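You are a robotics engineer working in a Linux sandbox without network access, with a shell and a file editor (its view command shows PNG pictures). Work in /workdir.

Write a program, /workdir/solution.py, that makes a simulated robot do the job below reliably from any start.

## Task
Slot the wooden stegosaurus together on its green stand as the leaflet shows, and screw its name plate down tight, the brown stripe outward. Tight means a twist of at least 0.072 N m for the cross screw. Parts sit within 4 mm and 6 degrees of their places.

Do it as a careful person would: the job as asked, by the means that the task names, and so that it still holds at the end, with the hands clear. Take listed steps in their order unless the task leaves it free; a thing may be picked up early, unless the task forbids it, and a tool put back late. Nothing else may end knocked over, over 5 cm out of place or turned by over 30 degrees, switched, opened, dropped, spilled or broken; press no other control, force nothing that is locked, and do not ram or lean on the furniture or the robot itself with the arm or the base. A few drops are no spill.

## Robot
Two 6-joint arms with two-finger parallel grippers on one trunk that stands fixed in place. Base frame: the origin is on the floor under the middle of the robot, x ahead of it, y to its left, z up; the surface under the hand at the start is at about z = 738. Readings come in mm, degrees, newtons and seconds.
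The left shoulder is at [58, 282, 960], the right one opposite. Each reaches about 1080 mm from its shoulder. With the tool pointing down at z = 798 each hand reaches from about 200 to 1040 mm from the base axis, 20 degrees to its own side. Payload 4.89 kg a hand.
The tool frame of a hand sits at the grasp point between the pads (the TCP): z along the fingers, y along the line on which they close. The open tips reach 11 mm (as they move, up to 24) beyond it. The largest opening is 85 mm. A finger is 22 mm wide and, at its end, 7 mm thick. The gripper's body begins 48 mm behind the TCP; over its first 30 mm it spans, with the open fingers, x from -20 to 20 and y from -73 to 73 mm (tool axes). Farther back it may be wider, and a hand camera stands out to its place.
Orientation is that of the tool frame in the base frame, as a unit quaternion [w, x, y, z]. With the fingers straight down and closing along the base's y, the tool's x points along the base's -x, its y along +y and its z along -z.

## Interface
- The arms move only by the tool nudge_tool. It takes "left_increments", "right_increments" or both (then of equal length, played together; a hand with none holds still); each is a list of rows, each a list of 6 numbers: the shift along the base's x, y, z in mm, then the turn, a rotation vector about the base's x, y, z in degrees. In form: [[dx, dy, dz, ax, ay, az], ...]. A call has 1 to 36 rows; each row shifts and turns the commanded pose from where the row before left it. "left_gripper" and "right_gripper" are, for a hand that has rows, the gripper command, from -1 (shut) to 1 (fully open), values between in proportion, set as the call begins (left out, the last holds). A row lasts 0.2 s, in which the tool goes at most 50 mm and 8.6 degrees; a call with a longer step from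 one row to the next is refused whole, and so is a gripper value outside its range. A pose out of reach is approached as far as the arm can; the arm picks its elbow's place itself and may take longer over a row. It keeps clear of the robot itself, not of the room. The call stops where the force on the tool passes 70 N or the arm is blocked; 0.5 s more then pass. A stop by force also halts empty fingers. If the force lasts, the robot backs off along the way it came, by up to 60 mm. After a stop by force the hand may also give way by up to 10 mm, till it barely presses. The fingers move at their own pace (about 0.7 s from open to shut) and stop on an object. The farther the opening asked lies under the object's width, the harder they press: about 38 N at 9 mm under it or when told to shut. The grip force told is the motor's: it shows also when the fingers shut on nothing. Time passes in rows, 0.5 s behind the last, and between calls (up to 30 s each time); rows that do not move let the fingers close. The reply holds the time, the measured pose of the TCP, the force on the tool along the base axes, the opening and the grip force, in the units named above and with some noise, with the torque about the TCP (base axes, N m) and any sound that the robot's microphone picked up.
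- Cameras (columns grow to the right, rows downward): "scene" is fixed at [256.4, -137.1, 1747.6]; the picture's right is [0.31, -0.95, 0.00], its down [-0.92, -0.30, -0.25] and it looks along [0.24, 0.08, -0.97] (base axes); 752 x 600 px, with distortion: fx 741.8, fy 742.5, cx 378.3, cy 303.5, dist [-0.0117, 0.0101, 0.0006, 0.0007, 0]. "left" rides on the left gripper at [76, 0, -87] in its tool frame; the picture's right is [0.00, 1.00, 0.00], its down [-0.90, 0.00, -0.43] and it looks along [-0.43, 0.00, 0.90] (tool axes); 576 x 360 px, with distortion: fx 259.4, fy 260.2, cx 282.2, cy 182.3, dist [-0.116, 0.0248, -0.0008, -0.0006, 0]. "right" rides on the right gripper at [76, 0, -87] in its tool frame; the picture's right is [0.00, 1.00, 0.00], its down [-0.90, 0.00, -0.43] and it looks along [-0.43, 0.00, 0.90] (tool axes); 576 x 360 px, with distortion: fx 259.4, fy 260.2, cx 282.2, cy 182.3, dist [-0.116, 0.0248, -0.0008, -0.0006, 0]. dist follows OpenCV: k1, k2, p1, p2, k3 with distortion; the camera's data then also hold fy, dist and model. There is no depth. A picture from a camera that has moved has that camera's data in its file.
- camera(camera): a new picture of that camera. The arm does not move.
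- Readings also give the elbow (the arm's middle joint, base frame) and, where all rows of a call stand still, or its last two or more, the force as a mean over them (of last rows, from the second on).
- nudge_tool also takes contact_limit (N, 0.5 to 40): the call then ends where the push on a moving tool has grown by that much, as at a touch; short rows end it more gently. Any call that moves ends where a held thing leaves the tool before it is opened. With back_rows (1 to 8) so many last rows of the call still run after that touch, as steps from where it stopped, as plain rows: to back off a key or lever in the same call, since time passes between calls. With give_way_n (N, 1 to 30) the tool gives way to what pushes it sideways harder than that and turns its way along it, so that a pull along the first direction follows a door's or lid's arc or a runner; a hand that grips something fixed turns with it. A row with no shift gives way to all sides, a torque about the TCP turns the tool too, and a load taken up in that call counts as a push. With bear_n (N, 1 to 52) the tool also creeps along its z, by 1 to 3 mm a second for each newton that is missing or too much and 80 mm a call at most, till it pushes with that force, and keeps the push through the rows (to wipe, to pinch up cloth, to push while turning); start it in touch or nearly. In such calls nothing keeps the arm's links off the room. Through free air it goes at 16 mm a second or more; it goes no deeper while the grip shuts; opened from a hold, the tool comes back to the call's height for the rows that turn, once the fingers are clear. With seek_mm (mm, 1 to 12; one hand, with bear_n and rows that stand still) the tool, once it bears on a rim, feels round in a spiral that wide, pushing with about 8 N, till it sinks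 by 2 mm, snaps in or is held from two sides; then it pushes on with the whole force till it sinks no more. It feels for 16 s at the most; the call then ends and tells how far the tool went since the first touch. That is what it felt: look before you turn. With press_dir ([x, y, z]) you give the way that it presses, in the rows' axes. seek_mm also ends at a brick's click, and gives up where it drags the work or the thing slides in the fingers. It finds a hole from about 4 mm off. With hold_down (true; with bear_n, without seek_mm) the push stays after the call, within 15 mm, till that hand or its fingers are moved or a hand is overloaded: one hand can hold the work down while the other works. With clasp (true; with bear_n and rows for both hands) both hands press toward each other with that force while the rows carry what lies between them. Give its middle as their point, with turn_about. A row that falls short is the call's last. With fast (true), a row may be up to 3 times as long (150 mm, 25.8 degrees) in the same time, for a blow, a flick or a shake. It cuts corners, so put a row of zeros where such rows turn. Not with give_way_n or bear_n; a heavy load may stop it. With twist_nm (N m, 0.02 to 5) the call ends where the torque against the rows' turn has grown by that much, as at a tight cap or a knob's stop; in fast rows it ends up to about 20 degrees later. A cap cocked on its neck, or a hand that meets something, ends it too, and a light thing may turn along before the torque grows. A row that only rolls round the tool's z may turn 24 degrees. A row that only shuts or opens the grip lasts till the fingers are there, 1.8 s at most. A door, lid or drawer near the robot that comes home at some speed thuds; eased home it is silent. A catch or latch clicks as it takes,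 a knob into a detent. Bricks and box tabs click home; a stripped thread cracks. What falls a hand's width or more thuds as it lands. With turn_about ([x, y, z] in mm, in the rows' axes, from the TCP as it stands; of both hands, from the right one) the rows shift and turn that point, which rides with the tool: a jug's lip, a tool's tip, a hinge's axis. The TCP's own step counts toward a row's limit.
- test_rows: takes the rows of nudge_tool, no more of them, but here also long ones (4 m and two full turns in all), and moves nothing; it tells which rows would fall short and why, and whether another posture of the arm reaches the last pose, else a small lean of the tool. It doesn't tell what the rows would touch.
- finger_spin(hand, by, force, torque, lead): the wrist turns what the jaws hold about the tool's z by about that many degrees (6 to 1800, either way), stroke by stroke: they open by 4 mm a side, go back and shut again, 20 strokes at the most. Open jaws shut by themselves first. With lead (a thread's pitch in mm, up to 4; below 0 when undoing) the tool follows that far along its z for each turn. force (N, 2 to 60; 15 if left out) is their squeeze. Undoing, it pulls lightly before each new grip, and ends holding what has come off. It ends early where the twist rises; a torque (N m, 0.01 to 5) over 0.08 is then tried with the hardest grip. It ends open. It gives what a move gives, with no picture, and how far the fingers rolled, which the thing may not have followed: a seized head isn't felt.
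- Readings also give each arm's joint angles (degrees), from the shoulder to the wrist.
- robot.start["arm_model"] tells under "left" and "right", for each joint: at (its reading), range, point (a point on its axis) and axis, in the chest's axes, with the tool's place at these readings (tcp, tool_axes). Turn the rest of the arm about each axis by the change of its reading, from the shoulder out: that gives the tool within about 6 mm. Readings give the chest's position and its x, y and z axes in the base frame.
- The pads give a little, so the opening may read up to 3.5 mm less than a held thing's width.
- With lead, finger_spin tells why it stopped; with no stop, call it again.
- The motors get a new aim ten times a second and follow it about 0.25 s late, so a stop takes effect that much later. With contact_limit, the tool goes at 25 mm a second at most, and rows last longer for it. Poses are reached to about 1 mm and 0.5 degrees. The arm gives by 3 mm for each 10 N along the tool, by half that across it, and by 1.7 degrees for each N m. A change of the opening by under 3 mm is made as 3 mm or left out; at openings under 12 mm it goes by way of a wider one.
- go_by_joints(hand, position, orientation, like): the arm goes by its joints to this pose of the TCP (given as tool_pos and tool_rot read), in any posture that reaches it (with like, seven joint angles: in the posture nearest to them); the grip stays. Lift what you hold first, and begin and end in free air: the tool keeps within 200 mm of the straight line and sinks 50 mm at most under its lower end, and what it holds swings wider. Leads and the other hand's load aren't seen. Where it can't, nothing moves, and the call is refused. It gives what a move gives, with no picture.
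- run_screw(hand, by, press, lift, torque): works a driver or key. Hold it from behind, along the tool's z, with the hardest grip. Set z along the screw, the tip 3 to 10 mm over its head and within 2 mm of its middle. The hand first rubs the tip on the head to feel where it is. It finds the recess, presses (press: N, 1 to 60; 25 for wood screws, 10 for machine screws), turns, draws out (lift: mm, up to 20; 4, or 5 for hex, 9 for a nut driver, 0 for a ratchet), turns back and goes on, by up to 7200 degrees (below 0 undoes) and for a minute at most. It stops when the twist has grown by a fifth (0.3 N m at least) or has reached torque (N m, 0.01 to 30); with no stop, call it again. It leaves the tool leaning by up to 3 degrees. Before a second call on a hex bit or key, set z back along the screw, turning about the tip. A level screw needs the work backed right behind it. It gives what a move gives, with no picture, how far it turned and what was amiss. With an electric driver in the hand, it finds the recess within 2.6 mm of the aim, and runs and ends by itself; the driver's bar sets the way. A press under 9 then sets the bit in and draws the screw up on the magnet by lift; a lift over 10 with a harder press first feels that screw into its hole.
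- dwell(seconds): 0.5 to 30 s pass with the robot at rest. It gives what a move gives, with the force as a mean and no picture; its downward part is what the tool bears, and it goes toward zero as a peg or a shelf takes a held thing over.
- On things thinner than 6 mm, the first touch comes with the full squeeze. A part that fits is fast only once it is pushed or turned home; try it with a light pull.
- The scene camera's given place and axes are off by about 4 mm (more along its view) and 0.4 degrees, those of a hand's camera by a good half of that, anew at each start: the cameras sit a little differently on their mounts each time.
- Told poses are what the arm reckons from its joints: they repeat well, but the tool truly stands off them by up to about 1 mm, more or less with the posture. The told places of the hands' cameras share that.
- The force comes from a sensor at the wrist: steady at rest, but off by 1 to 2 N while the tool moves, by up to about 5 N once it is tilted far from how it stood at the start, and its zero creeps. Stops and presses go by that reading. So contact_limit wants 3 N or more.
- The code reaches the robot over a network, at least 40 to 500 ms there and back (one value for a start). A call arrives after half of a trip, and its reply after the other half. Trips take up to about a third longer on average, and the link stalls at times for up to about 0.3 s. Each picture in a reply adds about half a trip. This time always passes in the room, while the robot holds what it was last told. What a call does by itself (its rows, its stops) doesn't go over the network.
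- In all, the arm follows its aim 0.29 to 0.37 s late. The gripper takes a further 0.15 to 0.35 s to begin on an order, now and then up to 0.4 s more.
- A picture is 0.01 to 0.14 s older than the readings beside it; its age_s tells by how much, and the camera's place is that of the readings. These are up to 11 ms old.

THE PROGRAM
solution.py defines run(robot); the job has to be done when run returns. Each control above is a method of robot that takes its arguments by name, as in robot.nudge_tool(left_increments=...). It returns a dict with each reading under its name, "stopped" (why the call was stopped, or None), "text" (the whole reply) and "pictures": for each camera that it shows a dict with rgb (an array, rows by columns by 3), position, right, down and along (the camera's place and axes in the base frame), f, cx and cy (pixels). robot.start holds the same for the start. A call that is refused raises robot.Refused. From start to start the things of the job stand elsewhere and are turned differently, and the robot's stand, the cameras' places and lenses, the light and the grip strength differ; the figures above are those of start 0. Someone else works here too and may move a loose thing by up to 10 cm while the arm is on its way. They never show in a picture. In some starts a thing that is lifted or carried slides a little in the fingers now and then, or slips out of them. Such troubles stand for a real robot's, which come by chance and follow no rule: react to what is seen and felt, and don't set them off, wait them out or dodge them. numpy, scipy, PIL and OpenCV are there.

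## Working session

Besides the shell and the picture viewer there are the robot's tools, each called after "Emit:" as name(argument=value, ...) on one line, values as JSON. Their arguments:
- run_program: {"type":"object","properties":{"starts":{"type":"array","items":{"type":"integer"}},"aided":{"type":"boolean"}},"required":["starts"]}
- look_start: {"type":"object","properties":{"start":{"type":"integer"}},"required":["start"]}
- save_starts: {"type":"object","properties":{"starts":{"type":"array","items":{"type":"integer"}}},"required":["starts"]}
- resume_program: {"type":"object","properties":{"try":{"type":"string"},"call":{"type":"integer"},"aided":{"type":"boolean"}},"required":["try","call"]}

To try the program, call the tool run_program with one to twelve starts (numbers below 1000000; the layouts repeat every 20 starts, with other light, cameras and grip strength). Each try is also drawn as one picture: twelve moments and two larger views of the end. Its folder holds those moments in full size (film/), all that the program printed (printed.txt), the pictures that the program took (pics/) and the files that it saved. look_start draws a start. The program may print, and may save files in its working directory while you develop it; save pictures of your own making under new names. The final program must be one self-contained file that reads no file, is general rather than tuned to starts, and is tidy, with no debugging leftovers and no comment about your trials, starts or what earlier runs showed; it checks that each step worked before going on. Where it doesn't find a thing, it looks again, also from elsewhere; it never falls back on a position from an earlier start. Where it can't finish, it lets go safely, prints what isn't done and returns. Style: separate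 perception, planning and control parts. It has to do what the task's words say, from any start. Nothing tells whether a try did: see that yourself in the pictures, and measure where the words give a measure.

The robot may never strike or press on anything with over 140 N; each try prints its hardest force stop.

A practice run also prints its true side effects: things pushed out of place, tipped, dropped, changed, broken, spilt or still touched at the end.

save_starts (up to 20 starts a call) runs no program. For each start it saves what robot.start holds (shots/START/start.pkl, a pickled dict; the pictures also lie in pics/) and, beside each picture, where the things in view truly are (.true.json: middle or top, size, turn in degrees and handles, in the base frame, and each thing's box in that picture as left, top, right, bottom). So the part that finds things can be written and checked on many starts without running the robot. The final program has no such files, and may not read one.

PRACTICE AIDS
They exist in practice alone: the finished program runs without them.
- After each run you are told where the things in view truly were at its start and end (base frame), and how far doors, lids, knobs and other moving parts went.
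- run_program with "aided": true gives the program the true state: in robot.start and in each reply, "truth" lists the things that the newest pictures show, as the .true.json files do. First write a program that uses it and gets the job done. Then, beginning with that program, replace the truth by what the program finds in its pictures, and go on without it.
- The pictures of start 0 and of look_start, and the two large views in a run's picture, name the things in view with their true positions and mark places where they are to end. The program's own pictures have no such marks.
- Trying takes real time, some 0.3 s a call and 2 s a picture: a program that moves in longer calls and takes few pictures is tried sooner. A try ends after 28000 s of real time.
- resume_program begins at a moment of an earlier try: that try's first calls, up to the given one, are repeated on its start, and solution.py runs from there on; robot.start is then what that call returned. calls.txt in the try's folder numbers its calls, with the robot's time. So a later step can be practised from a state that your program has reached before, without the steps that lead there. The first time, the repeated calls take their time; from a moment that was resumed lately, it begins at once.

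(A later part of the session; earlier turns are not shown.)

```bash
cd /workdir/w; cat src/47_plan.py
```

```text
class Grip:
    """A way to hold a part: the tool's pose in the part's frame.

    A low one has the tips just short of what bears the part; in a rough one the part turns as it likes.
    """

    def __init__(self, tool, width, cost=0.0, low=False, rough=False):
        self.tool, self.width, self.cost, self.low, self.rough = tool, width, cost, low, rough
        self.opening = float(round(width + (6 if width == SCREW_HEAD else 13)))

    def holds_at(self, width):
        return width > 1.5 and abs(width - self.width) < (9 if self.rough else 4)


def pinches(spot, approach, closing, width, cost=0.0, rolls=(0,), beyond=8.0, low=False):
    """Grips whose tips reach so far beyond a spot, rolled about it, with the camera on either side."""
    closing, grips = np.array(closing, float), []
    for roll, side in itertools.product(sorted({*rolls, *np.negative(rolls)}), (1, -1)):
        way = turn(*closing * roll)[:3, :3] @ approach
        tool = frame(spot + way * (beyond - finger_reach(width)), way, side * closing)
        grips.append(Grip(tool, width, cost + abs(roll) / 15, low))
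    return grips


@functools.cache
def grips_of(name):
    x, y, _ = np.eye(3)
    shape, rolls, grips = shape_of(name), (0, 12, 24, 36, 46), []
    top = shape.box.high[2]
    if name == "backbone":
        for along in (14, -16, 46, -46, 80):
            spot = (along, 0, np.interp(along, list(BACK_LINE), list(BACK_LINE.values())) - 15)
            grips += pinches(spot, -UP, y, BOARD, abs(along - 14) / 25, rolls)
        for side, (along, height, width) in itertools.product((y, -y), ((16, 56.6, 45.5), (60, 53, 41))):
            grips += pinches((along, 0, height), side, UP, width, 2 + along / 50, beyond=1.8, low=True)
    elif name in RACKED:
        if name == "tail spikes":
            spots = [(0, side * across, height) for across, height in ((16, 33), (19, 38), (21, 41)) for side in (1, -1)]
        else:
            spots = [(0, 0, top - depth) for depth in ((14,) if name.endswith("legs") else (13, 10, 7))]
        for spot in spots:
            grips += pinches(spot, -UP, x, BOARD, (spot[2] - spots[0][2]) / 6, rolls)
        width = 2 * shape.points[shape.points[:, 2] < 9, 1].max()
        for side in (x, -x):
            grips += pinches((0, 0, 4), side, y, width, 2, beyond=1.8, low=True)
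    elif name == "head":
        for way in (-UP, UP, x, -x):
            grips += pinches((4, 0, 13), way, y, 22, 0, rolls[:4])
        for way in (-UP, y, -y):
            grips += pinches((0, 0, 8), way, x, 46, 3, rolls[:3], beyond=4)
    elif name == "name plate":
        for way, along in itertools.product((-UP, UP), (0, 30, -30)):
            grips += pinches((along, 0, PLATE_HEIGHT / 2), way, y, 22, abs(along) / 10, beyond=1.2)
            grips += pinches((along, 0, PLATE_HEIGHT / 2) - 6.5 * way, way, y, 22, 3 + abs(along) / 10, (45,), beyond=0)
    elif name == "screwdriver":
        for closing in (x, y):
            grips += pinches((0, 0, 70), -UP, closing, 33)
            for way in (np.cross(closing, UP), np.cross(UP, closing)):
                grips += pinches((0, 0, 44), way, closing, 26.5, 3, beyond=7)
    else:
        lying = inverse(lying_screw([0, 0, 0], 0))
        for yaw in (0, 180):
            grips.append(Grip(lying @ pointing_down([11.5, 0, finger_reach(4) - 2.5], yaw), 4.0, yaw / 120, low=True))
        for yaw, (offset, roll) in itertools.product(range(0, 360, 30), ((0, 0), (6, 0), (-6, 0), (-5, 22), (5, -22))):
            tool = pointing_down([-3, 0, 0], yaw, roll) @ shift(offset, 0, (0.3 if roll else 2.5) - finger_reach(12))
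            grips.append(Grip(lying @ tool, 12.0, 2 + abs(heading(yaw)[1]) + abs(offset) / 6 + abs(roll) / 20, True, True))
        grips += pinches((0, 0, SHANK_LENGTH), -UP, y, SCREW_HEAD, beyond=1.4, low=True)
    return sorted(grips, key=lambda grip: grip.cost)


@dataclasses.dataclass
class Seat:
    """Where a part belongs: on which body, and at what pose on it, which it may take with any of the turns.

    The part meets its fit depth above that pose, and has to come straight down from rise above it, past its mates.
    Once there it has some play along and about its axes, at the height of its joint.
    """

    base: str
    pose: np.ndarray
    depth: float
    rise: float
    play: tuple
    joint: float = 0.0
    turns: tuple = (0, 180)
    mates: tuple = ()

    @property
    def bite(self):
        """The height from which the part is fast in every direction: crossed notches are so only half way in."""
        return min(self.depth, NOTCH_DEPTH)

    def goals(self, world):
        return [world.bodies[self.base].pose @ self.pose @ turn(z=yaw) for yaw in self.turns]

    def nearest(self, world, part):
        goal = min(self.goals(world), key=lambda pose: gap(pose, part.pose)[1])
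        return frame(goal[:3, 3], goal[:3, 2], part.pose[:3, 1]) if self.turns == ANY_WAY else goal

    def is_ready(self, world):
        base = world.bodies.get(self.base)
        return bool(base) and (base.name not in SEATS or base.root.name == "stand")

    def has_entered(self, world, part):
        miss = inverse(self.nearest(world, part)) @ part.pose
        x, y, z = apply(miss, self.joint * UP) - self.joint * UP
        return np.hypot(x, y) < 5 and -7 < z < self.depth + 1 and miss[2, 2] > 0.98 and miss[0, 0] > 0.98

    def height(self, world, part):
        """How far the part stands above its place, at the worse of its joints."""
        joints = np.array([(x, 0, self.joint) for x in ((-SLOT_X, SLOT_X) if part.name == "backbone" else (0,))])
        return float((apply(inverse(self.nearest(world, part)) @ part.pose, joints) - joints)[:, 2].max())


def screw_seat(along):
    """A screw's seat is where it comes to its thread."""
    depth = SHANK_LENGTH - THREAD_DEPTH
    return Seat("stand", shift(along, HOLE_Y, PLATE_HEIGHT - depth), depth, 24, (0.4, 0.4, 2, 2, 2, 0), 3, ANY_WAY, ("name plate",))


def leg_seat(along):
    return Seat("stand", shift(along, SLOT_Y, -SLOT_DEPTH), SLOT_DEPTH, SLOT_DEPTH + 16, (0.3, 0.4, 0.6, 0.3, 1.5, 0.3), 6)


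def rib_seat(name, along):
    points = SHAPES[name].points
    joint = points[np.abs(points[:, 1]) < 2, 2].min()
    pose = shift(along, 0, BACK_LINE[along] - NOTCH_DEPTH - joint)
    return Seat("backbone", pose, 2 * NOTCH_DEPTH, joint + 26, (1, 1, 1, 2, 2, 2.5), joint, mates=("backbone",))


ANY_WAY, TOW = tuple(range(0, 360, 45)), 40.0
SEATS = {
    "name plate": Seat("stand", shift(0, HOLE_Y), 0, 45, (1, 1, 0.2, 0, 0, 1), turns=(0,)),
    "screw 1": screw_seat(-HOLE_X),
    "screw 2": screw_seat(HOLE_X),
    "screwdriver": Seat("fittings stand", shift(DRIVER_X, 0, DRIVER_FLOOR), 32, 48, (1, 1, 1, 2, 2, 10), 15, ANY_WAY),
    "short legs": leg_seat(-SLOT_X),
    "tall legs": leg_seat(SLOT_X),
    "backbone": Seat("stand", shift(0, SLOT_Y, 32.4), 2 * NOTCH_DEPTH, 40, (1.6, 0.4, 0.7, 1.5, 0.4, 0.3), 36, (0,),
                     ("short legs", "tall legs")),
    "red rib": rib_seat("red rib", -32),
    "orange rib": rib_seat("orange rib", 0),
    "yellow rib": rib_seat("yellow rib", 32),
    "blue rib": rib_seat("blue rib", 96),
    "tail spikes": rib_seat("tail spikes", 130),
    "head": Seat("backbone", shift(NECK_X - SOCKET_X, 0, NECK_TOP - SOCKET_DEPTH), SOCKET_DEPTH, SOCKET_DEPTH + 16,
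                 (1, 1, 1, 2, 2, 2), 6, (0,), ("backbone",)),
}

# A push on these parts levers the backbone off the legs, unless one of those ribs is held down.
COUNTERWEIGHTS = {"blue rib": ("red rib", "orange rib"), "tail spikes": ("red rib", "orange rib"),
                  "head": ("yellow rib", "orange rib")}


def rightful_pose(world, name):
    """Where a part belongs on the stand, with none of the joints' play taken up."""
    if name not in SEATS:
        return world.bodies[name].pose
    seat = SEATS[name]
    return rightful_pose(world, seat.base) @ inverse(world.bodies[seat.base].pose) @ seat.nearest(world, world.bodies[name])


def access_cost(room, grip, pose, rise):
    """What it costs to have the open hand at a grip on a part at this pose, and to go straight up from there."""
    tool = pose @ grip.tool
    if tool[2, 2] > -0.66 or (grip.low and tool[2, 2] > -0.9):
        return np.inf
    corners = apply(tool, [(side * FINGER_WIDTH / 2, 0, finger_reach(grip.width)) for side in (1, -1)])
    if corners[:, 2].min() < room.world.table - 1.5:
        return np.inf
    least = np.inf
    for height in (2, rise / 3, rise):
        least = min(least, room.clearance(raised(tool, height), grip.opening, loaded=False))
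        if least < 0.8:
            return np.inf
    joints = room.hand.chain.solve(raised(tool, rise))
    return 0.4 * max(0.0, 6 - least) + abs(joints[5]) / 200 + ramp(joints[2], 70, 0) + ramp(abs(joints[5]), 140, 170)


class Stage:
    """One hand's share in carrying a part: with this grip, it takes the part to that pose."""

    def __init__(self, hand, grip, pose):
        self.hand, self.grip, self.pose = hand, grip, pose


class Carry:
    """Plans how a part gets from where it is to one of some goals: in one hand, or from hand to hand."""

    LIFT, STAND_OFF = 40.0, 40.0

    def __init__(self, world, part, goals, rise):
        self.world, self.part, self.goals, self.rise = world, part, goals, rise
        self.rooms = {hand: Room(world, hand, without=[part], alone=True) for hand in world.hands}
        self.options = [(hand, grip) for grip in grips_of(part.name) for hand in world.hands]
        held = [(hand, Grip(inverse(hand.hold), hand.width)) for hand in world.hands if hand.load is part]
        self.firsts = held or self.options
        self.taking, self.putting = functools.cache(self._taking), functools.cache(self._putting)

    def _taking(self, hand, grip):
        return 0.0 if hand.load is self.part else access_cost(self.rooms[hand], grip, self.part.pose, self.LIFT)

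    def _putting(self, hand, grip):
        costs = [access_cost(self.rooms[hand], grip, goal, self.rise) for goal in self.goals]
        goal = self.goals[int(np.argmin(costs))]
        crosses = hand.outward * (goal[1, 3] - self.world.bodies["stand"].pose[1, 3]) < 0
        return min(costs) + 4 * (crosses and self.part.name in COUNTERWEIGHTS), goal

    def plan(self):
        return self.direct() or self.passed_on()

    def direct(self):
        best, least = None, np.inf
        for hand, grip in self.firsts:
            if grip.cost < least and grip.cost + self.taking(hand, grip) < least:
                cost, goal = self.putting(hand, grip)
                cost += grip.cost + self.taking(hand, grip)
                best, least = ([Stage(hand, grip, goal)], cost) if cost < least else (best, least)
        return best

    def passed_on(self):
        takers = [(hand, grip) for hand, grip in self.firsts if not grip.rough and self.taking(hand, grip) < np.inf]
        pairs = [(a[1].cost + b[1].cost + self.taking(*a) + self.putting(*b)[0], *a, *b)
                 for a in takers for b in self.options if a[0] is not b[0] and self.putting(*b)[0] < np.inf]
        for _, giver, first, taker, second in sorted(pairs, key=lambda pair: pair[0])[:60]:
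            meeting = self._meeting(giver, first, taker, second) if self._fit_together(first, second) else None
            if meeting is not None:
                return [Stage(giver, first, meeting), Stage(taker, second, self.putting(taker, second)[1])]
        return None

    @staticmethod
    def _fit_together(first, second):
        """Whether both hands can be on the part at once."""
        if not 60 < angle_between(first.tool[:3, 2], second.tool[:3, 2]) < 140:
            return False
        skin = np.vstack([block.skin(5) for block in hand_blocks(first.opening)])
        points = apply(inverse(second.tool) @ first.tool, skin)
        return all(block.distance(points).min() > 1.5 - second.low for block in hand_blocks(second.opening))

    def _meeting(self, giver, first, taker, second):
        """A pose of the part, low over the table if it may be, at which both hands lean in to it from their sides."""
        a, b = first.tool[:3, 2], second.tool[:3, 2]
        in_part = frame((first.tool[:3, 3] + second.tool[:3, 3]) / 2, a + b, giver.outward * (b - a))
        x, y, _ = self.world.bodies["stand"].middle
        for back, height, share, pitch in itertools.product((0, 100, 220), (130, 190, 260), (0.7, 0), (0, 25)):
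            pose = pointing_down([max(x - back, 430), share * y, self.world.table + height], 0, pitch) @ inverse(in_part)
            tools = {giver: pose @ first.tool, taker: pose @ second.tool}
            if all(self.rooms[hand].clearance(tools[hand] @ shift(z=-off), grip.opening, loaded=False) > Room.MARGIN + 6
                   for hand, grip in ((giver, first), (taker, second)) for off in (0, self.STAND_OFF)):
                links = [np.vstack(hand.limbs(hand.chain.solve(tool))) for hand, tool in tools.items()]
                cloud = apply(pose, self.part.shape.cloud[::5])
                free = min(cdist(cloud, self.rooms[giver].balls[:, :3]).min(), cloud[:, 2].min() - self.world.table)
                if cdist(*links).min() > 2 * Hand.LINK_RADIUS + 40 and free > 35:
                    return pose
        return None


def free_spots(world, part, room_needed):
    """Places on the table, amid the things that are known on it, with that much room round them; the handiest first."""
    others = [body for body in world.besides(part) if body.name != "leaflet"]
    hull = cv2.convexHull(np.float32(np.vstack([body.cloud for body in others])[:, :2]))
    clouds = np.vstack([body.cloud for body in world.besides(part)])
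    spots = apply(world.bench, [(x, y, 0) for x in range(-300, 301, 20) for y in range(-400, 401, 20)])
    spots = spots[[cv2.pointPolygonTest(hull, (float(x), float(y)), True) > 10 for x, y, _ in spots]]
    room = cdist(spots[:, :2], clouds[:, :2]).min(1)
    costs = norm(spots[:, :2] - (520, 0)) - 3 * np.minimum(room, room_needed + 40)
    chosen = []
    for i in np.argsort(costs):
        if room[i] > room_needed and all(norm(spots[i] - other) > 60 for other in chosen):
            chosen.append(spots[i])
    return chosen


def stopover(world, part, goals, rise):
    """The stage that sets a part down, as it lies but for its yaw, where it can be taken on from; or None."""
    lying = shift(*-part.middle[:2], -part.cloud[:, 2].min()) @ part.pose
    goals_between = []
    for spot in free_spots(world, part, part.shape.radius + 15)[:5]:
        poses = [shift(*spot) @ turn(z=yaw) @ lying for yaw in (0, 90, -90, 180)]
        goals_between += [pose for pose in poses if Carry(world, Body(part.name, part.shape, pose), goals, rise).plan()]
        plan = goals_between and Carry(world, part, goals_between, Carry.LIFT).direct()
        if plan:
            return plan[0]
    return None


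def towing(world, holder):
    """The stage that draws the backbone's rest a little nearer by one of its posts, or None."""
    x = np.eye(3)[0]
    grips = [grip for along, height in ((SLOT_X, 56), (-SLOT_X, 39)) for across in (9, -9)
             for grip in pinches((along, across, height), -UP, x, 12, rolls=(30, 46), beyond=3)]
    best, least = None, np.inf
    for hand in world.hands:
        room = Room(world, hand, without=[holder], alone=True)
        goal = shift(*TOW * unit((hand.chain.points[0] - holder.middle) * (1, 1, 0))) @ holder.pose
        for grip in grips:
            cost = grip.cost + access_cost(room, grip, holder.pose, 10) + access_cost(room, grip, goal, 10)
            best, least = (Stage(hand, grip, goal), cost) if cost < least else (best, least)
    return best


def pressing_spots(world, part):
    """The places at which a part can be pushed down, on whatever is topmost there."""
    places = {"stand": [(0, -15), (0, 45), (30, 10), (-30, 10), (0, HOLE_Y)], "head": [(SOCKET_X, 0)],
              "backbone": [(0, 0), (-32, 0), (32, 0)]}.get(part.name, [(0, 0)])
    cloud = apply(inverse(part.pose), np.vstack([body.cloud for body in world.group(part.root)]))
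    return [apply(part.pose, (*place, cloud[norm(cloud[:, :2] - place) < 8, 2].max())) for place in places]


def finger_on(spot, pose):
    """The pose, shifted so that the lowest edge of the shut fingers is at the spot."""
    edge = np.r_[np.clip(-5 * pose[2, :2], -1, 1) * (10, 6), finger_reach(0)]
    return shift(*spot - apply(pose, edge)) @ pose


def pressing_pose(room, part):
    """A free pose of the shut hand, a little over a place at which it can push the part down; or None."""
    slants = [(0, 0), (12, 0), *itertools.product((24, 40, 56), (0, 45, -45, 90, -90, 135, -135))]
    for (lean, swing), spot in itertools.product(slants, pressing_spots(room.world, part)):
        away = bearing(spot - room.world.other(room.hand).pose[:3, 3]) + swing
        tilt = turn(*lean * heading(away + 90))
        poses = [finger_on(spot + 14 * UP, tilt @ pointing_down(spot, away + yaw)) for yaw in range(0, 360, 90 if lean else 30)]
        for pose in sorted(poses, key=lambda pose: gap(pose, room.hand.pose)[1]):
            if room.clearance(pose) > 9 and room.clearance(raised(pose, 25)) > Room.MARGIN + 4 and room.route(pose):
                return pose
    return None
```

```bash
cd /workdir/w; cat src/55_lookout.py; cat src/46_room.py
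```

```text
class Lookout:
    """Takes the cameras about, and keeps the world up to date with what they see."""

    STOCK = ("leaflet", "backbone", "backbone rest", "orange rib", "yellow rib", "red rib", "blue rib", "tail spikes",
             *RACKS, "tall legs", "short legs", "screwdriver", "fittings stand", "name plate", "head")
    OVERVIEW = [(180, 80, 440), (180, 70, 450), (180, 55, 450)]

    def __init__(self, rig):
        self.rig, self.world = rig, rig.world
        self.screw_places = []

    def survey(self):
        """Calibrates both cameras on the stand and finds the things around it."""
        pictures = []
        for arm in self.rig.arms:
            arm.move(raised(arm.pose, max(0.0, self.world.table + 340 - arm.pose[2, 3])), opening=FULL_OPENING)
        for arm in self.rig.arms:
            self.rig.park(self.world.other(arm))
            pictures += self._calibrate(arm) + self._sweep(arm)
        chart = Chart(pictures, self.middle, 480)
        for name in self.STOCK:
            body = find(name, chart, self.world)
            if body:
                self.world.enter(body)
        for body in self.world.besides():
            self.world.enter(body)
        self.world.fence_off()
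        self.screw_places = self._glints(pictures, self.middle, 430, 3)

    def _glints(self, pictures, middle, span, views):
        places = glints(pictures, middle, min(span, 430), [body for body in self.world.besides() if not body.lost], 8, views)
        local = [apply(inverse(self.world.bench), place) for place in places]
        return [place for place, (x, y, _) in zip(places, local) if abs(x) < 330 and abs(y) < 430]

    @property
    def middle(self):
        return np.r_[self.world.bodies["stand"].middle[:2], self.world.table + 3.3]

    def _stand_places(self, arm):
        level = self.world.table + STAND_HEIGHT
        if "stand" in self.world.bodies:
            yield self.world.bodies["stand"].pose[:3, 3]
        yield from green_patches([Picture(data) for data in self.rig.robot.start["pictures"].values()], level)[:3]
        for y in (0, 300, -300):
            yield from green_patches(self.rig.look(arm, [650, y, level], self.OVERVIEW), level)[:2]

    def _calibrate(self, arm):
        for place in self._stand_places(arm):
            _TAG[0] = "cal" #DEV
            pictures = self.rig.look(arm, place, self.OVERVIEW)
            stand = pictures and find_stand(pictures[0], place, self.world.table)
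            if not stand:
                continue
            for yaw, elevation in ((-160, 88), (-90, 65), (0, 65), (45, 88), (90, 65)):
                stations = [(arm.outward * yaw + 180, elevation, 250), (180, 80, 250), (180, 65, 250)]
                pictures += self.rig.look(arm, stand.pose[:3, 3], stations, yaws=[arm.outward * yaw], subject=self.world.bodies.get("stand"))
            if calibrate(stand, pictures, 6) is None:
                continue
            stand.pose[2, 3] = self._touch(arm, stand.pose[:3, 3])
            correction = calibrate(stand, pictures, 0)
            if correction is not None:
                arm.correction = correction
                self.world.table = self.world.enter(stand).pose[2, 3] - STAND_HEIGHT
                return pictures
        raise Trouble("the stand wasn't found")

    def _touch(self, arm, place):
        """The height at which the shut fingers meet a top at about this place."""
        contact = pointing_down(place + finger_reach(0) * UP, arm.outward * 90)
        self.rig.travel(arm, raised(contact, 120), opening=0)
        arm.move(raised(contact, 25))
        touched = arm.feel(raised(contact, 5)) or arm.feel(raised(contact, -6), 1.0)
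        height = arm.pose[2, 3] - finger_reach(0)
        note("touch", height, place[2], touched, arm.force) #DEV
        arm.move(raised(contact, 120))
        arm.set_fingers(FULL_OPENING)
        return height if touched and abs(height - place[2]) < 5 else place[2]

    def _sweep(self, arm, swing=0):
        """Pictures of the arm's half of the table."""
        _TAG[0] = "sweep" #DEV
        ahead = bearing(self.world.bodies["stand"].pose[:3, 0]) % 180 - 90
        yaw, pictures = ahead + arm.outward * swing, []
        for forward, sideways, elevation in ((-100, 90, 80), (-70, 290, 70), (110, 290, 65), (140, 90, 65)):
            place = self.middle + forward * heading(ahead) + arm.outward * sideways * heading(ahead + 90)
            stations = [(yaw + 180, elevation, 300), (yaw + 180, 88, 300), (180, 60, 330)]
            pictures += self.rig.look(arm, place + 30 * UP, stations, yaws=[yaw, yaw + 30, yaw - 30], share=0)
        return pictures

    def close_ups(self, points, distance, share=0.7):
        """Pictures of the points from several sides, by the nearer hand if it gets there."""
        _TAG[0] = "close" #DEV
        points = np.atleast_2d(points)
        for arm in sorted(self.rig.free_arms(), key=lambda arm: -arm.outward * points[0, 1]):
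            self.rig.make_room(arm, points[0])
            pictures = []
            for azimuth in (180, 60, -60):
                stations = [(azimuth + swing, elevation, distance * scale) for scale in (1, 1.4)
                            for elevation in (65, 80, 50) for swing in (0, 35, -35)]
                pictures += self.rig.look(arm, points, stations, share=share)
            if pictures:
                return pictures
        return []

    def _searches(self, place):
        """Ever wider sets of pictures, each with the middle and the span of what it covers."""
        if place is not None:
            place = np.r_[place[:2], self.middle[2]]
            yield self.close_ups(place + 60 * UP, 230), place, 220
        for swing in (0, -70, 70):
            pictures = []
            for arm in self.rig.free_arms():
                self.rig.park(self.world.other(arm))
                pictures += self.rig.look(arm, self.middle + 130 * UP, [(180 + swing, 80, 300)], share=0) + self._sweep(arm, swing)
            yield pictures, self.middle, 480

    def locate(self, name):
        """The body of that name, which is searched for unless its place is known."""
        known = self.world.bodies.get(name)
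        if known and not known.lost:
            return known
        searches = self._searches(known.middle if known else None)
        body = self._search_screw(name, searches) if shape_of(name) is SHAPES["screw"] else self._search_part(name, searches)
        if not body:
            raise Trouble(f"the {name} wasn't found")
        return self.world.enter(body)

    def _find_again(self, name, chart):
        """Finds a thing, and takes one that is alike at both ends not to have been turned round."""
        body, known = find(name, chart, self.world, fallen=name in SEATS), self.world.bodies.get(name)
        if body and known and name in ("stand", *RACKS) and gap(body.pose, known.pose)[1] > 90:
            body.pose = body.pose @ turn(z=180)
        return body

    def _search_part(self, name, searches):
        known = self.world.bodies.get(name)
        for pictures, middle, span in searches:
            if pictures:
                chart = Chart(pictures, middle, span)
                root = known and known.base and self._find_again(known.root.name, chart)
                if root:
                    self.world.enter(root)
                body = self._find_again(name, chart)
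                note_truth(name) #DEV
                if body:
                    return body
        return None

    def _search_screw(self, name, searches):
        known = self.world.bodies.get(name)
        fresh = (place for pictures, middle, span in searches if pictures
                 for place in self._glints(pictures, middle, span, 2)[:4])
        noted = (self.screw_places.pop(0) for _ in range(len(self.screw_places) * (not known)))
        for place in itertools.chain(noted, fresh):
            screw = find_screw(name, place, self.close_ups(place + circle(16, sides=6) @ np.eye(3)[:2], 150), self.world.besides(known))
            note_truth("cross") #DEV
            if screw:
                return screw
        return None

    def inspect(self, parts):
        """Fits parts that sit on the stand anew, from several sides; those that aren't there count as lost."""
        stand = self.locate("stand")
        points = np.vstack([part.cloud[::10] for part in parts])
        pictures = self.close_ups(points, max(200.0, 0.75 * norm(np.ptp(points, axis=0))), share=0.25)
        if not pictures:
            return
        fit_root(stand, pictures, [], self.world)
        if evidence(stand, pictures, self.world.besides()) < LIKELY:
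            raise Missing(stand)
        for part in parts:
            fit_play(part, pictures, self.world)
            part.lost = evidence(part, pictures, self.world.besides()) < LIKELY
            note("inspected", part.name, evidence(part, pictures, self.world.besides()), inverse(SEATS[part.name].nearest(self.world, part)) @ part.pose) #DEV


class Hand:
    """The state of an arm: its gripper, its camera, its load and the pose that it is bound for.

    Hold is the load's pose in the tool frame as last seen, and gripped the one that it had when it was taken or last slid.
    """

    LINK_RADIUS = 58.0

    def __init__(self, side, start):
        self.side, self.outward = side, 1 if side == "left" else -1
        chest = frame(start["chest position"], start["chest axes"][2], start["chest axes"][1])
        self.chain = Chain(start["arm_model"][side], chest)
        self.load = self.hold = self.gripped = self.bound = None
        self.read(start)
        self.lens = start["pictures"][side]
        self.mount, self.correction = inverse(self.pose) @ camera_pose(self.lens), np.eye(4)

    def read(self, reply):
        self.pose = shift(*reply[f"{self.side}_tool_pos"])
        self.pose[:3, :3] = Rotation.from_quat(np.roll(reply[f"{self.side}_tool_rot"], -1)).as_matrix()
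        self.width = float(reply[f"{self.side}_width"])
        self.opening = float(np.clip(round(self.width), 0, FULL_OPENING))
        self.force = np.array(reply[f"{self.side}_contact_force"], float)
        self.torque = np.array(reply[f"{self.side}_torque"], float)
        if self.load:
            self.load.pose = self.pose @ self.hold

    def limbs(self, joints):
        """Points along the middle of the upper arm, of the forearm and of the wrist."""
        corners = self.chain.forward(joints)[1]
        upper_arm = [corners[0], corners[1], corners[2] + corners[1] - corners[0], corners[2]]
        return [np.vstack([np.linspace(a, b, int(norm(b - a) / 40) + 2) for a, b in zip(line, line[1:])])
                for line in (upper_arm, corners[2:4], corners[3:])]

    def balls(self, pose):
        """The arm as an obstacle: rows of x, y, z and radius."""
        limbs = np.vstack(self.limbs(self.chain.solve(pose, strict=False)))
        return np.vstack([as_balls(apply(pose, hand_skin(self.opening)), 8), as_balls(limbs, self.LINK_RADIUS + 15)])

    def screens(self, other, pose=None):
        """The blocks of both hands that may stand in the view of this one's camera."""
        pose = self.pose if pose is None else pose
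        own = [(block.moved(pose), 0.4 if i < 2 else 2.0) for i, block in enumerate(hand_blocks(self.opening)[:-3])]
        return own + [(block.moved(other.pose), 0.8 if i < 2 else 2.5) for i, block in enumerate(hand_blocks(other.opening))]


def as_balls(points, radius):
    return np.c_[points, np.full(len(points), radius)]


class World:
    """All that is known: the height of the table, the bodies by name, and the two hands."""

    def __init__(self, hands):
        self.hands, self.table, self.bodies = hands, USUAL_TABLE, {}
        self.bench = shift(600, 0, USUAL_TABLE)
        self.fence = as_balls(np.linspace((0, 0, 700), (0, 0, 1300), 20), 60)

    def fence_off(self):
        """Marks the workplaces to either side as taken: by low things in front and by tall ones at the back."""
        stand, leaflet = self.bodies["stand"], self.bodies.get("leaflet")
        yaws = [bearing(body.pose[:3, 0]) % 180 - 90 for body in (stand, leaflet) if body]
        self.bench = shift(*stand.middle[:2], self.table) @ turn(z=np.mean(yaws))
        grid = itertools.product(range(-160, 480, 40), range(460, 800, 40), range(0, 300, 40), (1, -1))
        points = [(x, side * y, z) for x, y, z, side in grid if z < 1.4 * (x - 150) or (z == 0 and y > 500)]
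        self.fence = np.vstack([self.fence, as_balls(apply(self.bench, points), 30)])

    def parking(self, hand):
        return pointing_down([430, hand.outward * 480, self.table + 340])

    def other(self, hand):
        return self.hands[hand is self.hands[0]]

    def besides(self, *bodies):
        return [body for body in self.bodies.values() if body not in bodies]

    def group(self, body):
        """The body, followed by all that it bears."""
        return [body] + [rider for other in self.bodies.values() if other.base is body for rider in self.group(other)]

    def move(self, body, pose):
        motion = pose @ inverse(body.pose)
        for member in self.group(body):
            moved = motion @ member.pose
            member.pose = frame(moved[:3, 3], moved[:3, 2], moved[:3, 1])

    def enter(self, body):
        """Takes note of a body that was found and of what it sits in; what it bore is taken to have moved with it."""
        known = self.bodies.setdefault(body.name, body)
        self.move(known, body.pose)
        known.base, known.lost = None, False
        holder, seat = self.bodies.get(HOLDERS.get(body.name)), SEATS.get(body.name)
        if holder and known.pose[2, 2] > 0.99 and holder.shape.box.moved(holder.pose).distance([known.pose[:3, 3]])[0] < 0:
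            known.base = holder
        elif seat and seat.is_ready(self) and seat.has_entered(self, known):
            known.base = self.bodies[seat.base]
        return known


class Room:
    """The free space of one hand: among the bodies and the other arm, which is taken to be parked if the hand is alone."""

    MARGIN = 14.0

    def __init__(self, world, hand, without=(), alone=False):
        self.world, self.hand = world, hand
        bodies = world.besides(hand.load, *without)
        balls = [as_balls(body.cloud, 12 if body.name == "leaflet" else 0) for body in bodies]
        other = world.other(hand)
        poses = [world.parking(other)] if alone else [other.pose, other.bound]
        self.balls = np.vstack([world.fence, *balls, *[other.balls(pose) for pose in poses if pose is not None]])

    def clearance(self, pose, opening=None, loaded=True):
        """The least distance from the arm and its load to anything else; far below zero out of reach."""
        hand = self.hand
        joints = hand.chain.solve(pose)
        if joints is None:
            return -1000.0
        opening = hand.opening if opening is None else opening
        upper_arm, forearm, wrist = hand.limbs(joints)
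        skin, links = apply(pose, hand_skin(opening)), np.vstack([forearm, wrist])
        least = min(skin[:, 2].min(), links[:, 2].min() - hand.LINK_RADIUS) - self.world.table
        least = min(least, min(cdist(skin, upper_arm).min(), cdist(wrist, upper_arm).min() - hand.LINK_RADIUS) - 85)
        high = self.balls[self.balls[:, 2] + self.balls[:, 3] > links[:, 2].min() - 2 * hand.LINK_RADIUS]
        if len(high):
            least = min(least, (cdist(links, high[:, :3]) - high[:, 3]).min() - hand.LINK_RADIUS)
        points = apply(inverse(pose), self.balls[:, :3])
        for block in hand_blocks(opening):
            near = norm(points - block.middle) - self.balls[:, 3] < block.radius + 2 * self.MARGIN
            if near.any():
                least = min(least, (block.distance(points[near]) - self.balls[near, 3]).min())
        if hand.load and loaded:
            shape, points = hand.load.shape, apply(inverse(hand.hold), points)
            near = shape.box.distance(points) - self.balls[:, 3] < 2 * self.MARGIN
            least = (cdist(shape.cloud, points[near]) - self.balls[near, 3]).min(initial=least)
            least = min(least, apply(pose @ hand.hold, shape.cloud)[:, 2].min() - self.world.table)
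        return float(min(least, 2 * self.MARGIN))

    def is_free(self, start, end, margin):
        return all(self.clearance(pose) >= margin for pose in self.hand.chain.way(start, end, 22, 12))

    def _above(self, pose, height):
        """The pose at that height, drawn in or pushed out as far as the arm's reach demands."""
        inward = unit((self.hand.chain.points[0] - pose[:3, 3]) * (1, 1, 0))
        for distance in (0, 15, 30, -30, 60, -60, 100, 150):
            higher = shift(*(distance * inward + (height - pose[2, 3]) * UP)) @ pose
            if self.hand.chain.solve(higher) is not None:
                return higher
        return pose

    def route(self, goal):
        """The corners of a free way to the goal, as low as may be, or None."""
        start = self.hand.pose
        leave, arrive = (min(self.clearance(pose) - 1.5, self.MARGIN / 2) for pose in (start, goal))
        if arrive < -3:
            return None
        short = gap(start, goal)[0] < 60
        if self.is_free(start, goal, min(leave, arrive) if short else self.MARGIN):
            return [goal]
        lowest = max(start[2, 3], goal[2, 3])
        for height in np.arange(lowest, max(lowest + 1, self.world.table + 430), 30):
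            up, over = self._above(start, height), self._above(goal, height)
            if self.is_free(up, over, self.MARGIN) and self.is_free(start, up, leave) and self.is_free(over, goal, arrive):
                return [up, over, goal]
        return None

    def _outlooks(self, target, eye, yaws):
        """Tool poses that have the target in view from this eye, each with a cost."""
        mount = self.hand.mount
        for yaw, across, down in itertools.product(yaws, (0, -0.45, 0.45), (-0.15, -0.38)):
            upright = pointing_down([0, 0, 0], yaw)
            ray, wanted = (upright @ mount)[:3, :3] @ unit([across, down, 1]), unit(target - eye)
            lean = angle_between(ray, wanted)
            if lean < 50:
                pose = turn(*unit(np.cross(ray, wanted)) * lean) @ upright
                pose = shift(*(eye - (pose @ mount)[:3, 3])) @ pose
                yield lean / 30 + 1.5 * abs(across) - down + gap(pose, self.hand.pose)[1] / 120, pose

    def viewpoint(self, points, stations, subject=None, share=0.7, yaws=range(-180, 180, 30)):
        """A free pose from which the hand's camera sees that share of the points, else the most, else None.

        A station is the camera's bearing, elevation and distance from the points; earlier ones are preferred.
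        """
        target, hand = (points.min(0) + points.max(0)) / 2, self.hand
        options = []
        for rank, (azimuth, elevation, distance) in enumerate(stations):
            eye = target + distance * (np.cos(np.radians(elevation)) * heading(azimuth) + np.sin(np.radians(elevation)) * UP)
            outlooks = sorted(self._outlooks(target, eye, yaws), key=lambda option: option[0])[:14]
            options += [(cost + 0.4 * rank, pose) for cost, pose in outlooks]
        best, most = None, 0.0 if share else -1.0
        for _, pose in sorted(options, key=lambda option: option[0]):
            if self.clearance(pose) < self.MARGIN + 2:
                continue
            camera = Camera(hand.lens, pose @ hand.mount, hand.screens(self.world.other(hand), pose))
            seen = camera.shows(points, self.world.besides(subject)).mean()
            if seen > most + 0.05 and self.route(pose):
                best, most = pose, seen
                if seen >= share:
                    break
        return best
```

```bash
cd /workdir/w; cat o.sh; ./o.sh 21 "" 220 | head -60
```

```text
#!/bin/bash
# o.sh START|RUN [pattern] [width] [from step] [to step]: newest out.txt of that start, without the survey
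case $1 in *_*) f=/workdir/runs/$1;; *) f=$(ls -d /workdir/runs/*_start$1 | tail -1);; esac; echo $f
sed -n "/${4:-.}/,/${5:-NEVER}/p" $f/out.txt | grep -v -E ' p([0-9]|1[0-9]|20) (find|stand |calib|touch [0-9])' | grep -E "${2:-.}" | sed "s/  */ /g; s/\[ /[/g; s/^ *[0-9.]* //; s/{'hand.*} //; s/\(\.[0-9]\)[0-9]\( [-0-9|]\|\]\)/\1\2/g" | cut -c1-${3:-200}
/workdir/runs/035_start21
c0 p0 STEP find kit
c56 p20 STEP fit name plate
c56 p20 plan name plate left [0.0 0.0 25.0 | 180.0 0.0 180.0] 0.00
c60 p21 hover name plate 0.62 [405.7 86.5 754.4 | 0.0 0.2 -75.0] [-0.3 0.0 -0.0 | 0.0 0.2 0.3]
c60 p21 TRUTH ame plate [406 87 756] y-75 t0 rel[-40. -135. 6.]
c63 p21 grasp name plate 22.1 22 [-0.7 0. 0.6]
c67 p22 sighted [2.5 -0.1 -4.4 | -0.0 -3.1 -0.1] [0.3 0.6]
c69 p23 sighted [-0.9 0.1 0.5 | 0.0 0.1 0.0] [0.3 0.6]
c72 p23 laid [0.1 -0.0 -1.5 | -0.0 0.1 -0.1] [-0.7 -0.6 1.1]
c75 p24 seated name plate 0.67 [-1.4 -0.9 0.0 | 0.0 0.0 0.1]
c75 p24 TRUTH ame plate [501 60 752] y-83 t0 rel[-1. -44. 2.]
c75 p24 TROUBLE the name plate doesn't sit right
c76 p24 STEP fit name plate
c76 p24 plan name plate left [0.0 0.0 25.0 | 180.0 0.0 180.0] 0.00
c79 p25 hover name plate 0.66 [500.6 59.4 750.7 | -0.0 -0.0 -82.4] [0.0 0.1 0.2 | 0.0 0.0 0.0]
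c79 p25 TRUTH ame plate [501 60 752] y-83 t0 rel[-1. -44. 2.]
c82 p25 grasp name plate 0.0 22 [-0.5 0.1 4.8]
c82 p25 TROUBLE the name plate isn't where it was
c83 p25 > nudge_tool {'contact_limit': 15.0} ['stopped in row 4 (left hand): the held thing left the tool; the commanded pose is now the measured one']
c83 p25 STEP fit name plate
c89 p28 find stand 0.62 [544.7 63.2 749.8 | 0.0 0.0 -82.6]
c89 p28 find name plate 0.65 [499.3 58.9 750.6 | 0.0 0.0 -82.4]
c89 p28 TRUTH ame plate [500 60 752] y-82 t0 rel[-2. -45. 2.]
c89 p28 plan name plate left [0.0 0.0 25.0 | 180.0 0.0 180.0] 0.00
c92 p29 hover name plate 0.67 [499.4 59.4 750.9 | 0.0 -0.0 -82.4] [-0.4 0.1 0.2 | 0.0 -0.0 -0.0]
c92 p29 TRUTH ame plate [500 60 752] y-82 t0 rel[-2. -45. 2.]
c95 p29 grasp name plate 22.1 22 [-0.2 0.1 -0.1]
c99 p30 sighted [1.5 -0.1 -3.8 | -0.0 -1.8 -0.1] [0.3 0.6]
c101 p31 sighted [-0.4 0.1 0.5 | 0.0 -0.4 0.0] [0.3 0.6]
c104 p31 laid [0.3 0.7 -0.9 | -0.1 -0.1 -0.2] [-0.5 0.1 0. ]
c107 p32 seated name plate 0.34 [0.1 -0.3 0.0 | 0.0 0.0 5.0]
c107 p32 TRUTH ame plate [501 63 752] y-77 t0 rel[-4. -44. 2.]
c107 p32 TROUBLE the name plate doesn't sit right
c108 p32 STEP fit name plate
c108 p32 plan name plate left [0.0 0.0 25.0 | 180.0 0.0 180.0] 0.00
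c111 p33 hover name plate 0.48 [501.3 58.0 750.6 | -0.0 -0.0 -76.8] [0.0 -0.0 0.0 | 0.0 0.0 0.7]
c111 p33 TRUTH ame plate [501 63 752] y-77 t0 rel[-4. -44. 2.]
c114 p33 grasp name plate 22.1 22 [-0.3 -0.2 0.1]
c118 p34 sighted [-2.6 -0.0 -4.1 | -0.0 -2.6 -0.1] [0.3 0.6]
c120 p35 sighted [-0.1 -0.0 -0.6 | -0.0 -0.9 0.0] [0.3 0.6]
c123 p35 laid [-0.0 -0.3 -1.5 | 0.1 0.0 -0.0] [-0.6 -0.1 0.4]
c126 p36 seated name plate 0.69 [-1.5 -0.9 0.0 | -0.0 0.0 -0.1]
c126 p36 TRUTH ame plate [501 60 752] y-83 t0 rel[-1. -44. 2.]
c126 p36 TROUBLE the name plate doesn't sit right
c128 p36 cpu 37.79
```

```bash
cd /workdir/w; ./o.sh 43 "" 220 | head -60
```

```text
/workdir/runs/035_start43
c0 p0 STEP find kit
c56 p20 STEP fit name plate
c56 p20 plan name plate right [0.0 0.0 25.0 | 180.0 0.0 0.0] 0.00
c59 p21 hover name plate 0.64 [622.3 57.4 756.4 | -0.0 0.1 -87.8] [0.6 0.5 0.2 | -0.0 0.1 -0.2]
c59 p21 TRUTH ame plate [622 58 759] y-88 t0 rel[-117. -133. 6.]
c62 p21 grasp name plate 22.1 22 [-0.1 0.2 0.6]
c66 p22 sighted [1.2 -0.0 2.9 | 0.0 -1.9 -0.0] [0.5 0.6]
c68 p23 sighted [0.1 -0.0 -0.2 | 0.0 -0.1 -0.1] [0.6 0.6]
c71 p23 laid [0.4 0.7 3.2 | -0.0 -0.1 -0.3] [-0.3 0. 1.1]
c75 p24 sighted [-0.1 0.2 0.1 | 0.0 -0.8 0.0] [0.6 0.6]
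c78 p24 laid [-0.1 -0.1 3.6 | -0.0 -0.2 -0.2] [0.1 0.2 0.3]
c82 p25 sighted [-0.9 -0.0 -0.4 | 0.0 -0.8 0.0] [0.6 0.6]
c85 p25 laid [-0.9 -0.2 4.2 | 0.0 -0.1 0.2] [-0.4 0.1 0.5]
c87 p25 TROUBLE the name plate didn't go in
c88 p25 STEP fit name plate
c93 p25 TROUBLE the name plate isn't where it was
c94 p25 STEP fit name plate
c101 p28 find name plate 0.55 [635.5 153.7 738.3 | 8.4 -0.4 -119.8]
c101 p28 TRUTH ame plate [636 154 739] y60 t0 rel[-209. -102. -14.]
c101 p28 plan name plate right [0.0 0.0 25.0 | 180.0 0.0 180.0] 0.00
c105 p29 hover name plate 0.61 [636.4 153.3 738.3 | -8.4 0.4 59.8] [0.1 -0.9 -0.1 | 0.0 0.0 -0.2]
c105 p29 TRUTH ame plate [636 154 739] y60 t0 rel[-209. -102. -14.]
c108 p29 grasp name plate 0.0 22 [-0.4 0. 2.8]
c108 p29 TROUBLE the name plate isn't where it was
c109 p29 STEP fit name plate
c116 p32 find name plate 0.54 [642.7 149.4 738.4 | 8.8 -0.8 -119.9]
c116 p32 TRUTH ame plate [643 149 739] y60 t0 rel[-203. -96. -14.]
c116 p32 plan name plate right [0.0 0.0 25.0 | 180.0 0.0 180.0] 0.00
c120 p33 hover name plate 0.59 [643.4 149.2 738.3 | -8.8 0.8 59.7] [0.1 -0.7 -0.1 | 0.0 0.0 -0.3]
c120 p33 TRUTH ame plate [643 149 739] y60 t0 rel[-203. -96. -14.]
c123 p33 grasp name plate 0.0 22 [-1.1 0.2 3.2]
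c123 p33 TROUBLE the name plate isn't where it was
c125 p33 cpu 39.91
```

```bash
cd /workdir/w; cat z.py | head -50; cat v.py; cat lib.py; cat dev.py
```

```text
"""z.py "START:idx:name[:half]" ... : zooms round a logged body; plain and with overlay"""
from lib import *
import sys
def newest(s): return s if '_' in s else sorted(glob.glob('/workdir/runs/*_start'+s))[-1].split('/')[-1]
ims=[];Ls={}
for a in sys.argv[2:]:
    s,idx,n,*h=a.split(':');h=int(h[0]) if h else 36;k=360/(2*h);L=Ls.get(s) or Ls.setdefault(s,log(newest(s)))
    for i in eval('['+idx+']'):
        l=L[i];p=mkpic(l);T=shift(*eval(n)) if n[0].isdigit() else next(m['bodies'][n] for m in L[i:] if n in m['bodies']);nn='screw' if n[0].isdigit() else n;b=Body(nn,shape_of(nn),T);c=np.round(p.project(b.middle)).astype(int)
        im=np.pad(np.clip(p.rgb,0,255).astype(np.uint8),((400,400),(400,400),(0,0)))[c[1]-h+400:c[1]+h+400,c[0]-h+400:c[0]+h+400]
        im=cv2.resize(im,(360,360),interpolation=cv2.INTER_CUBIC)
        for t in traces_of([b],[p],[b],1):
            for x,y in np.round((t.pixels-c+h+.5)*k-.5).astype(int):
                if 0<=x<359 and 0<=y<359: im[y:y+1+(h<50),x:x+1+(h<50)]=(255,0,255)
        cv2.putText(im,'%s:%d %s'%(s,i,l['h'][0]),(4,16),0,.55,(255,255,0),2);ims.append(im)
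save('a',grid(ims,int(sys.argv[1])))
"""v.py START idx,idx,... [k] [n] : pictures of the newest run of a start with the logged bodies drawn"""
from lib import *
import sys
r=sys.argv[1] if '_' in sys.argv[1] else sorted(glob.glob('/workdir/runs/*_start'+sys.argv[1]))[-1].split('/')[-1]
L=log(r);k=float(sys.argv[3]) if len(sys.argv)>3 else 1;ims=[]
for i in eval('['+sys.argv[2]+']'):
    l=L[i];p=mkpic(l);im=cv2.resize(np.clip(p.rgb,0,255).astype(np.uint8),None,fx=k,fy=k,interpolation=cv2.INTER_CUBIC if k>1 else cv2.INTER_AREA)
    B=[Body(n,shape_of(n),T) for n,T in l['bodies'].items()]
    if len(sys.argv)<6:
      for t in traces_of(B,[p],B,1):
        for x,y in np.round((t.pixels+.5)*k-.5).astype(int): im[y,x]=(255,0,255)
    cv2.putText(im,'%d %s %s'%(i,l['h'][0],l['tag']),(4,16),0,.55,(255,255,0),2);ims.append(im)
save('a',grid(ims,int(sys.argv[4]) if len(sys.argv)>4 else 3))
import glob as _g
from u import *
for _f in sorted(_g.glob('/workdir/w/src/*.py')): exec(compile(open(_f).read(),_f,'exec'))
np.set_printoptions(precision=2,suppress=True,linewidth=170)
def mkpic(l,corr=None):
    sc=[];corr=corr or l.get('corr')
    for h in('left','right'):
        T=tool(l,h);B=hand_blocks(float(np.clip(round(l['st'][h+'_width']),0,85)))
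        if h==l['h']:B=B[:-3]
        sc+=[(b.moved(T),(.4 if i<2 else 2) if h==l['h'] else (.8 if i<2 else 2.5)) for i,b in enumerate(B)]
    p=Picture(l['pic'],corr[l['h']] if corr else np.eye(4),sc);p.h=l['h'];return p
NAMES={'dinosaur stand':'stand','short leg frame':'short legs','tall leg frame':'tall legs','tail spike piece':'tail spikes','dinosaur backbone':'backbone','dinosaur head':'head','stubby screwdriver':'screwdriver','stegosaurus leaflet':'leaflet','cross screw':'screw'}
def true_bodies(L):
    B={}
    for l in L:
        for t in l['truth'] or []:
            n=NAMES.get(t['name'],t['name']);y=t['yaw']
            if n=='slotted stand': n='long rack' if t['size'][1]>150 else 'short rack';y+=90
            if n not in SHAPES: continue
            s=SHAPES[n];T=shift(*t['centre'])@turn(z=y)@shift(*-s.middle)
            if n=='screwdriver': T=shift(*-4*heading(y)-UP)@T@turn(z=15)
            if n=='screw':
                T=shift(*t['centre'])@turn(z=y);n='screw 1' if 'screw 1' not in B or gap(B['screw 1'].pose,T)[0]<5 else 'screw 2'
            B[n]=Body(n,s,T)
    return B
def note(*a): pass
S14=['014_start%d'%s for s in(21,23,24,28,29,31,33,35,37,38)]
def overlay(p,bodies,others=(),k=3,pad=12,maxw=760):
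    tr=traces_of(bodies,[p],{*bodies,*others},3)
    if not tr: return np.zeros((10,10,3),np.uint8)
    px=np.vstack([t.pixels for t in tr]);lo=np.maximum(px.min(0)-pad,0).astype(int);hi=np.minimum(px.max(0)+pad,p.size).astype(int)
    k=min(k,maxw/max(hi-lo))
    im=cv2.resize(np.clip(p.rgb,0,255).astype(np.uint8)[lo[1]:hi[1],lo[0]:hi[0]],None,fx=k,fy=k,interpolation=cv2.INTER_CUBIC)
    for t in tr:
        o,m=t.nearest(1.)
        for q,oo,mm in zip(t.pixels,o,m):
            c=(0,255,0) if abs(oo)<.5 and mm>.25 else (255,255,0) if abs(oo)<1 and mm>.25 else (255,0,255)
            x,y=np.round((q-lo+.5)*k-.5).astype(int); im[max(y,0):y+2,max(x,0):x+2]=c
    return im
def pp(T): return '[%.2f %.2f %.2f | %.2f %.2f %.2f]'%(*T[:3,3],*Rotation.from_matrix(T[:3,:3]).as_euler('xyz',degrees=True))
def face(l,name,ur,vr,res=.15,gain=1.,axis=0,T=None):
    """rectified view of a flat part's near face; axis = its thin axis"""
    p=mkpic(l);T=l['bodies'][name] if T is None else T
    A,B=np.meshgrid(np.arange(*ur,res),np.arange(vr[1],vr[0],-res));s=2.5*np.sign(apply(inverse(T),p.eye)[axis])
    P=np.dstack([A*0+s,A,B] if axis==0 else [A,A*0+s,B])
    im=np.clip(cv2.remap(p.rgb,np.float32(p.project(apply(T,P))),None,cv2.INTER_CUBIC)*gain,0,255).astype(np.uint8)
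    S=shape_of(name).points
    for q in S[np.abs(S[:,axis]-s)<.01]: cv2.circle(im,(int((q[1-axis]-ur[0])/res),int((vr[1]-q[2])/res)),1,(255,0,255),-1)
    return im


# ---- development wrapper ----
import pickle, time, traceback
_LOG = []; _OUT = [None]; _LAST = {}; _TAG = ['']
np.set_printoptions(precision=2, suppress=True, linewidth=170)
def pp(T): return '[%.2f %.2f %.2f | %.2f %.2f %.2f]' % (*T[:3, 3], *Rotation.from_matrix(T[:3, :3]).as_euler('xyz', degrees=True))
def note(*a):
    print('%6.1f c%d p%d' % (_LAST.get('t', 0), _Spy.n, len(_LOG)), *[pp(x) if isinstance(x, np.ndarray) and x.shape == (4, 4) else '%.2f' % x if isinstance(x, float) else x for x in a], file=_OUT[0], flush=True)
_TRUE = {'short legs': 'short leg', 'tall legs': 'tall leg', 'tail spikes': 'tail spike', 'screw 1': 'cross', 'screw 2': 'cross', 'backbone': 'dinosaur backbone'}
def note_truth(*names):
    T = [t for l in _LOG[-2:][::-1] if l['n'] >= _Spy.n - 1 for t in l['truth'] or [] if 'centre' in t]
    S = [t for t in T if t['name'] == 'dinosaur stand']; out = {}
    for t in T:
        if any(_TRUE.get(n, n) in t['name'] for n in names):
            rel = ' rel%s' % apply(inverse(shift(*S[0]['centre']) @ turn(z=S[0]['yaw']) @ shift(z=8)), t['centre']).round() if S and t['name'] != 'dinosaur stand' else ''
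            out['%s %s y%d t%d%s' % (t['name'][-9:], np.int32(t['centre']), t['yaw'], t['tilt'], rel)] = 1
    if out: note('   TRUTH', '; '.join(out))
class _Spy:
    n = 0; world = None
    def __init__(s, r): s.r = r; s.start = r.start; s.Refused = r.Refused; _LAST.update({k: v for k, v in r.start.items() if k not in ('pictures', 'truth', 'arm_model')})
    def __getattr__(s, name):
        def f(**k):
            d = getattr(s.r, name)(**k); _Spy.n += 1
            if name == 'camera':
                w = _Spy.world; pic = dict(d['pictures'][k['camera']])
                pic['rgb'] = cv2.imencode('.png', np.asarray(pic['rgb'], np.uint8))[1]
                _LOG.append(dict(tag=_TAG[0], h=k['camera'], pic=pic, st=dict(_LAST), truth=d.get('truth'), n=_Spy.n,
                                 corr={h.side: h.correction.copy() for h in w.hands} if w else None, table=w.table if w else None,
                                 bodies={n: b.pose.copy() for n, b in w.bodies.items()} if w else None,
                                 loads={h.side: (h.load.name, h.hold.copy()) for h in w.hands if h.load}, bench=w.bench, bases={n: b.base and b.base.name for n, b in w.bodies.items()}))
            elif 't' in d:
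                _LAST.update({k: v for k, v in d.items() if k not in ('pictures', 'truth', 'text')})
                h = k.get('hand') or ('left' if 'left_increments' in k else 'right')
                print('c%d' % _Spy.n, name, h, {a: np.round(np.sum(b, 0), 1).tolist() + [len(b)] if 'incr' in a else b for a, b in k.items()}, d[h + '_tool_pos'], d[h + '_contact_force'], d[h + '_torque'], d[h + '_width'], d['stopped'], d.get('heard'), file=open('calls.log', 'a'))
                ex = [l[:200] for l in d['text'].split('\n') if not l.startswith(('t:', 'left_', 'right_', 'chest')) and 'joints allow' not in l and 'as was asked' not in l]
                if ex: note('   >', name, {a: b for a, b in k.items() if 'incr' not in a}, ex)
            return d
        return f
def restore(robot, run, i):
    l = pickle.load(open('/workdir/runs/%s/log.pkl' % run, 'rb'))[i]
    st = pickle.load(open('/workdir/runs/%s/start.pkl' % run, 'rb')); robot.start = st; pickle.dump(st, open('start.pkl', 'wb'))
    rig = Rig(robot); w = rig.world; w.table = l['table']
    for n, T in l['bodies'].items(): w.bodies[n] = Body(n, shape_of(n), T)
    for n, b in l['bases'].items(): w.bodies[n].base = w.bodies.get(b)
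    w.fence_off(); now = robot.dwell(seconds=0.5)
    for a in rig.arms:
        a.correction = l['corr'][a.side]
        if a.side in l['loads']: a.load, a.hold = w.bodies[l['loads'][a.side][0]], l['loads'][a.side][1]; a.gripped = a.hold
        a.read(now); a.aim = a.pose
    return rig
_run = run
_World = World
class World(_World):
    def __init__(s, *a): super().__init__(*a); _Spy.world = s
def run(robot):
    _OUT[0] = open('out.txt', 'w'); t = time.process_time()
    pickle.dump(dict(robot.start), open('start.pkl', 'wb'))
    try: _run(_Spy(robot))
    except Exception:
        note(traceback.format_exc()); print(traceback.format_exc()[-100:])
    finally:
        note('cpu', time.process_time() - t); pickle.dump(_LOG, open('log.pkl', 'wb'))
```

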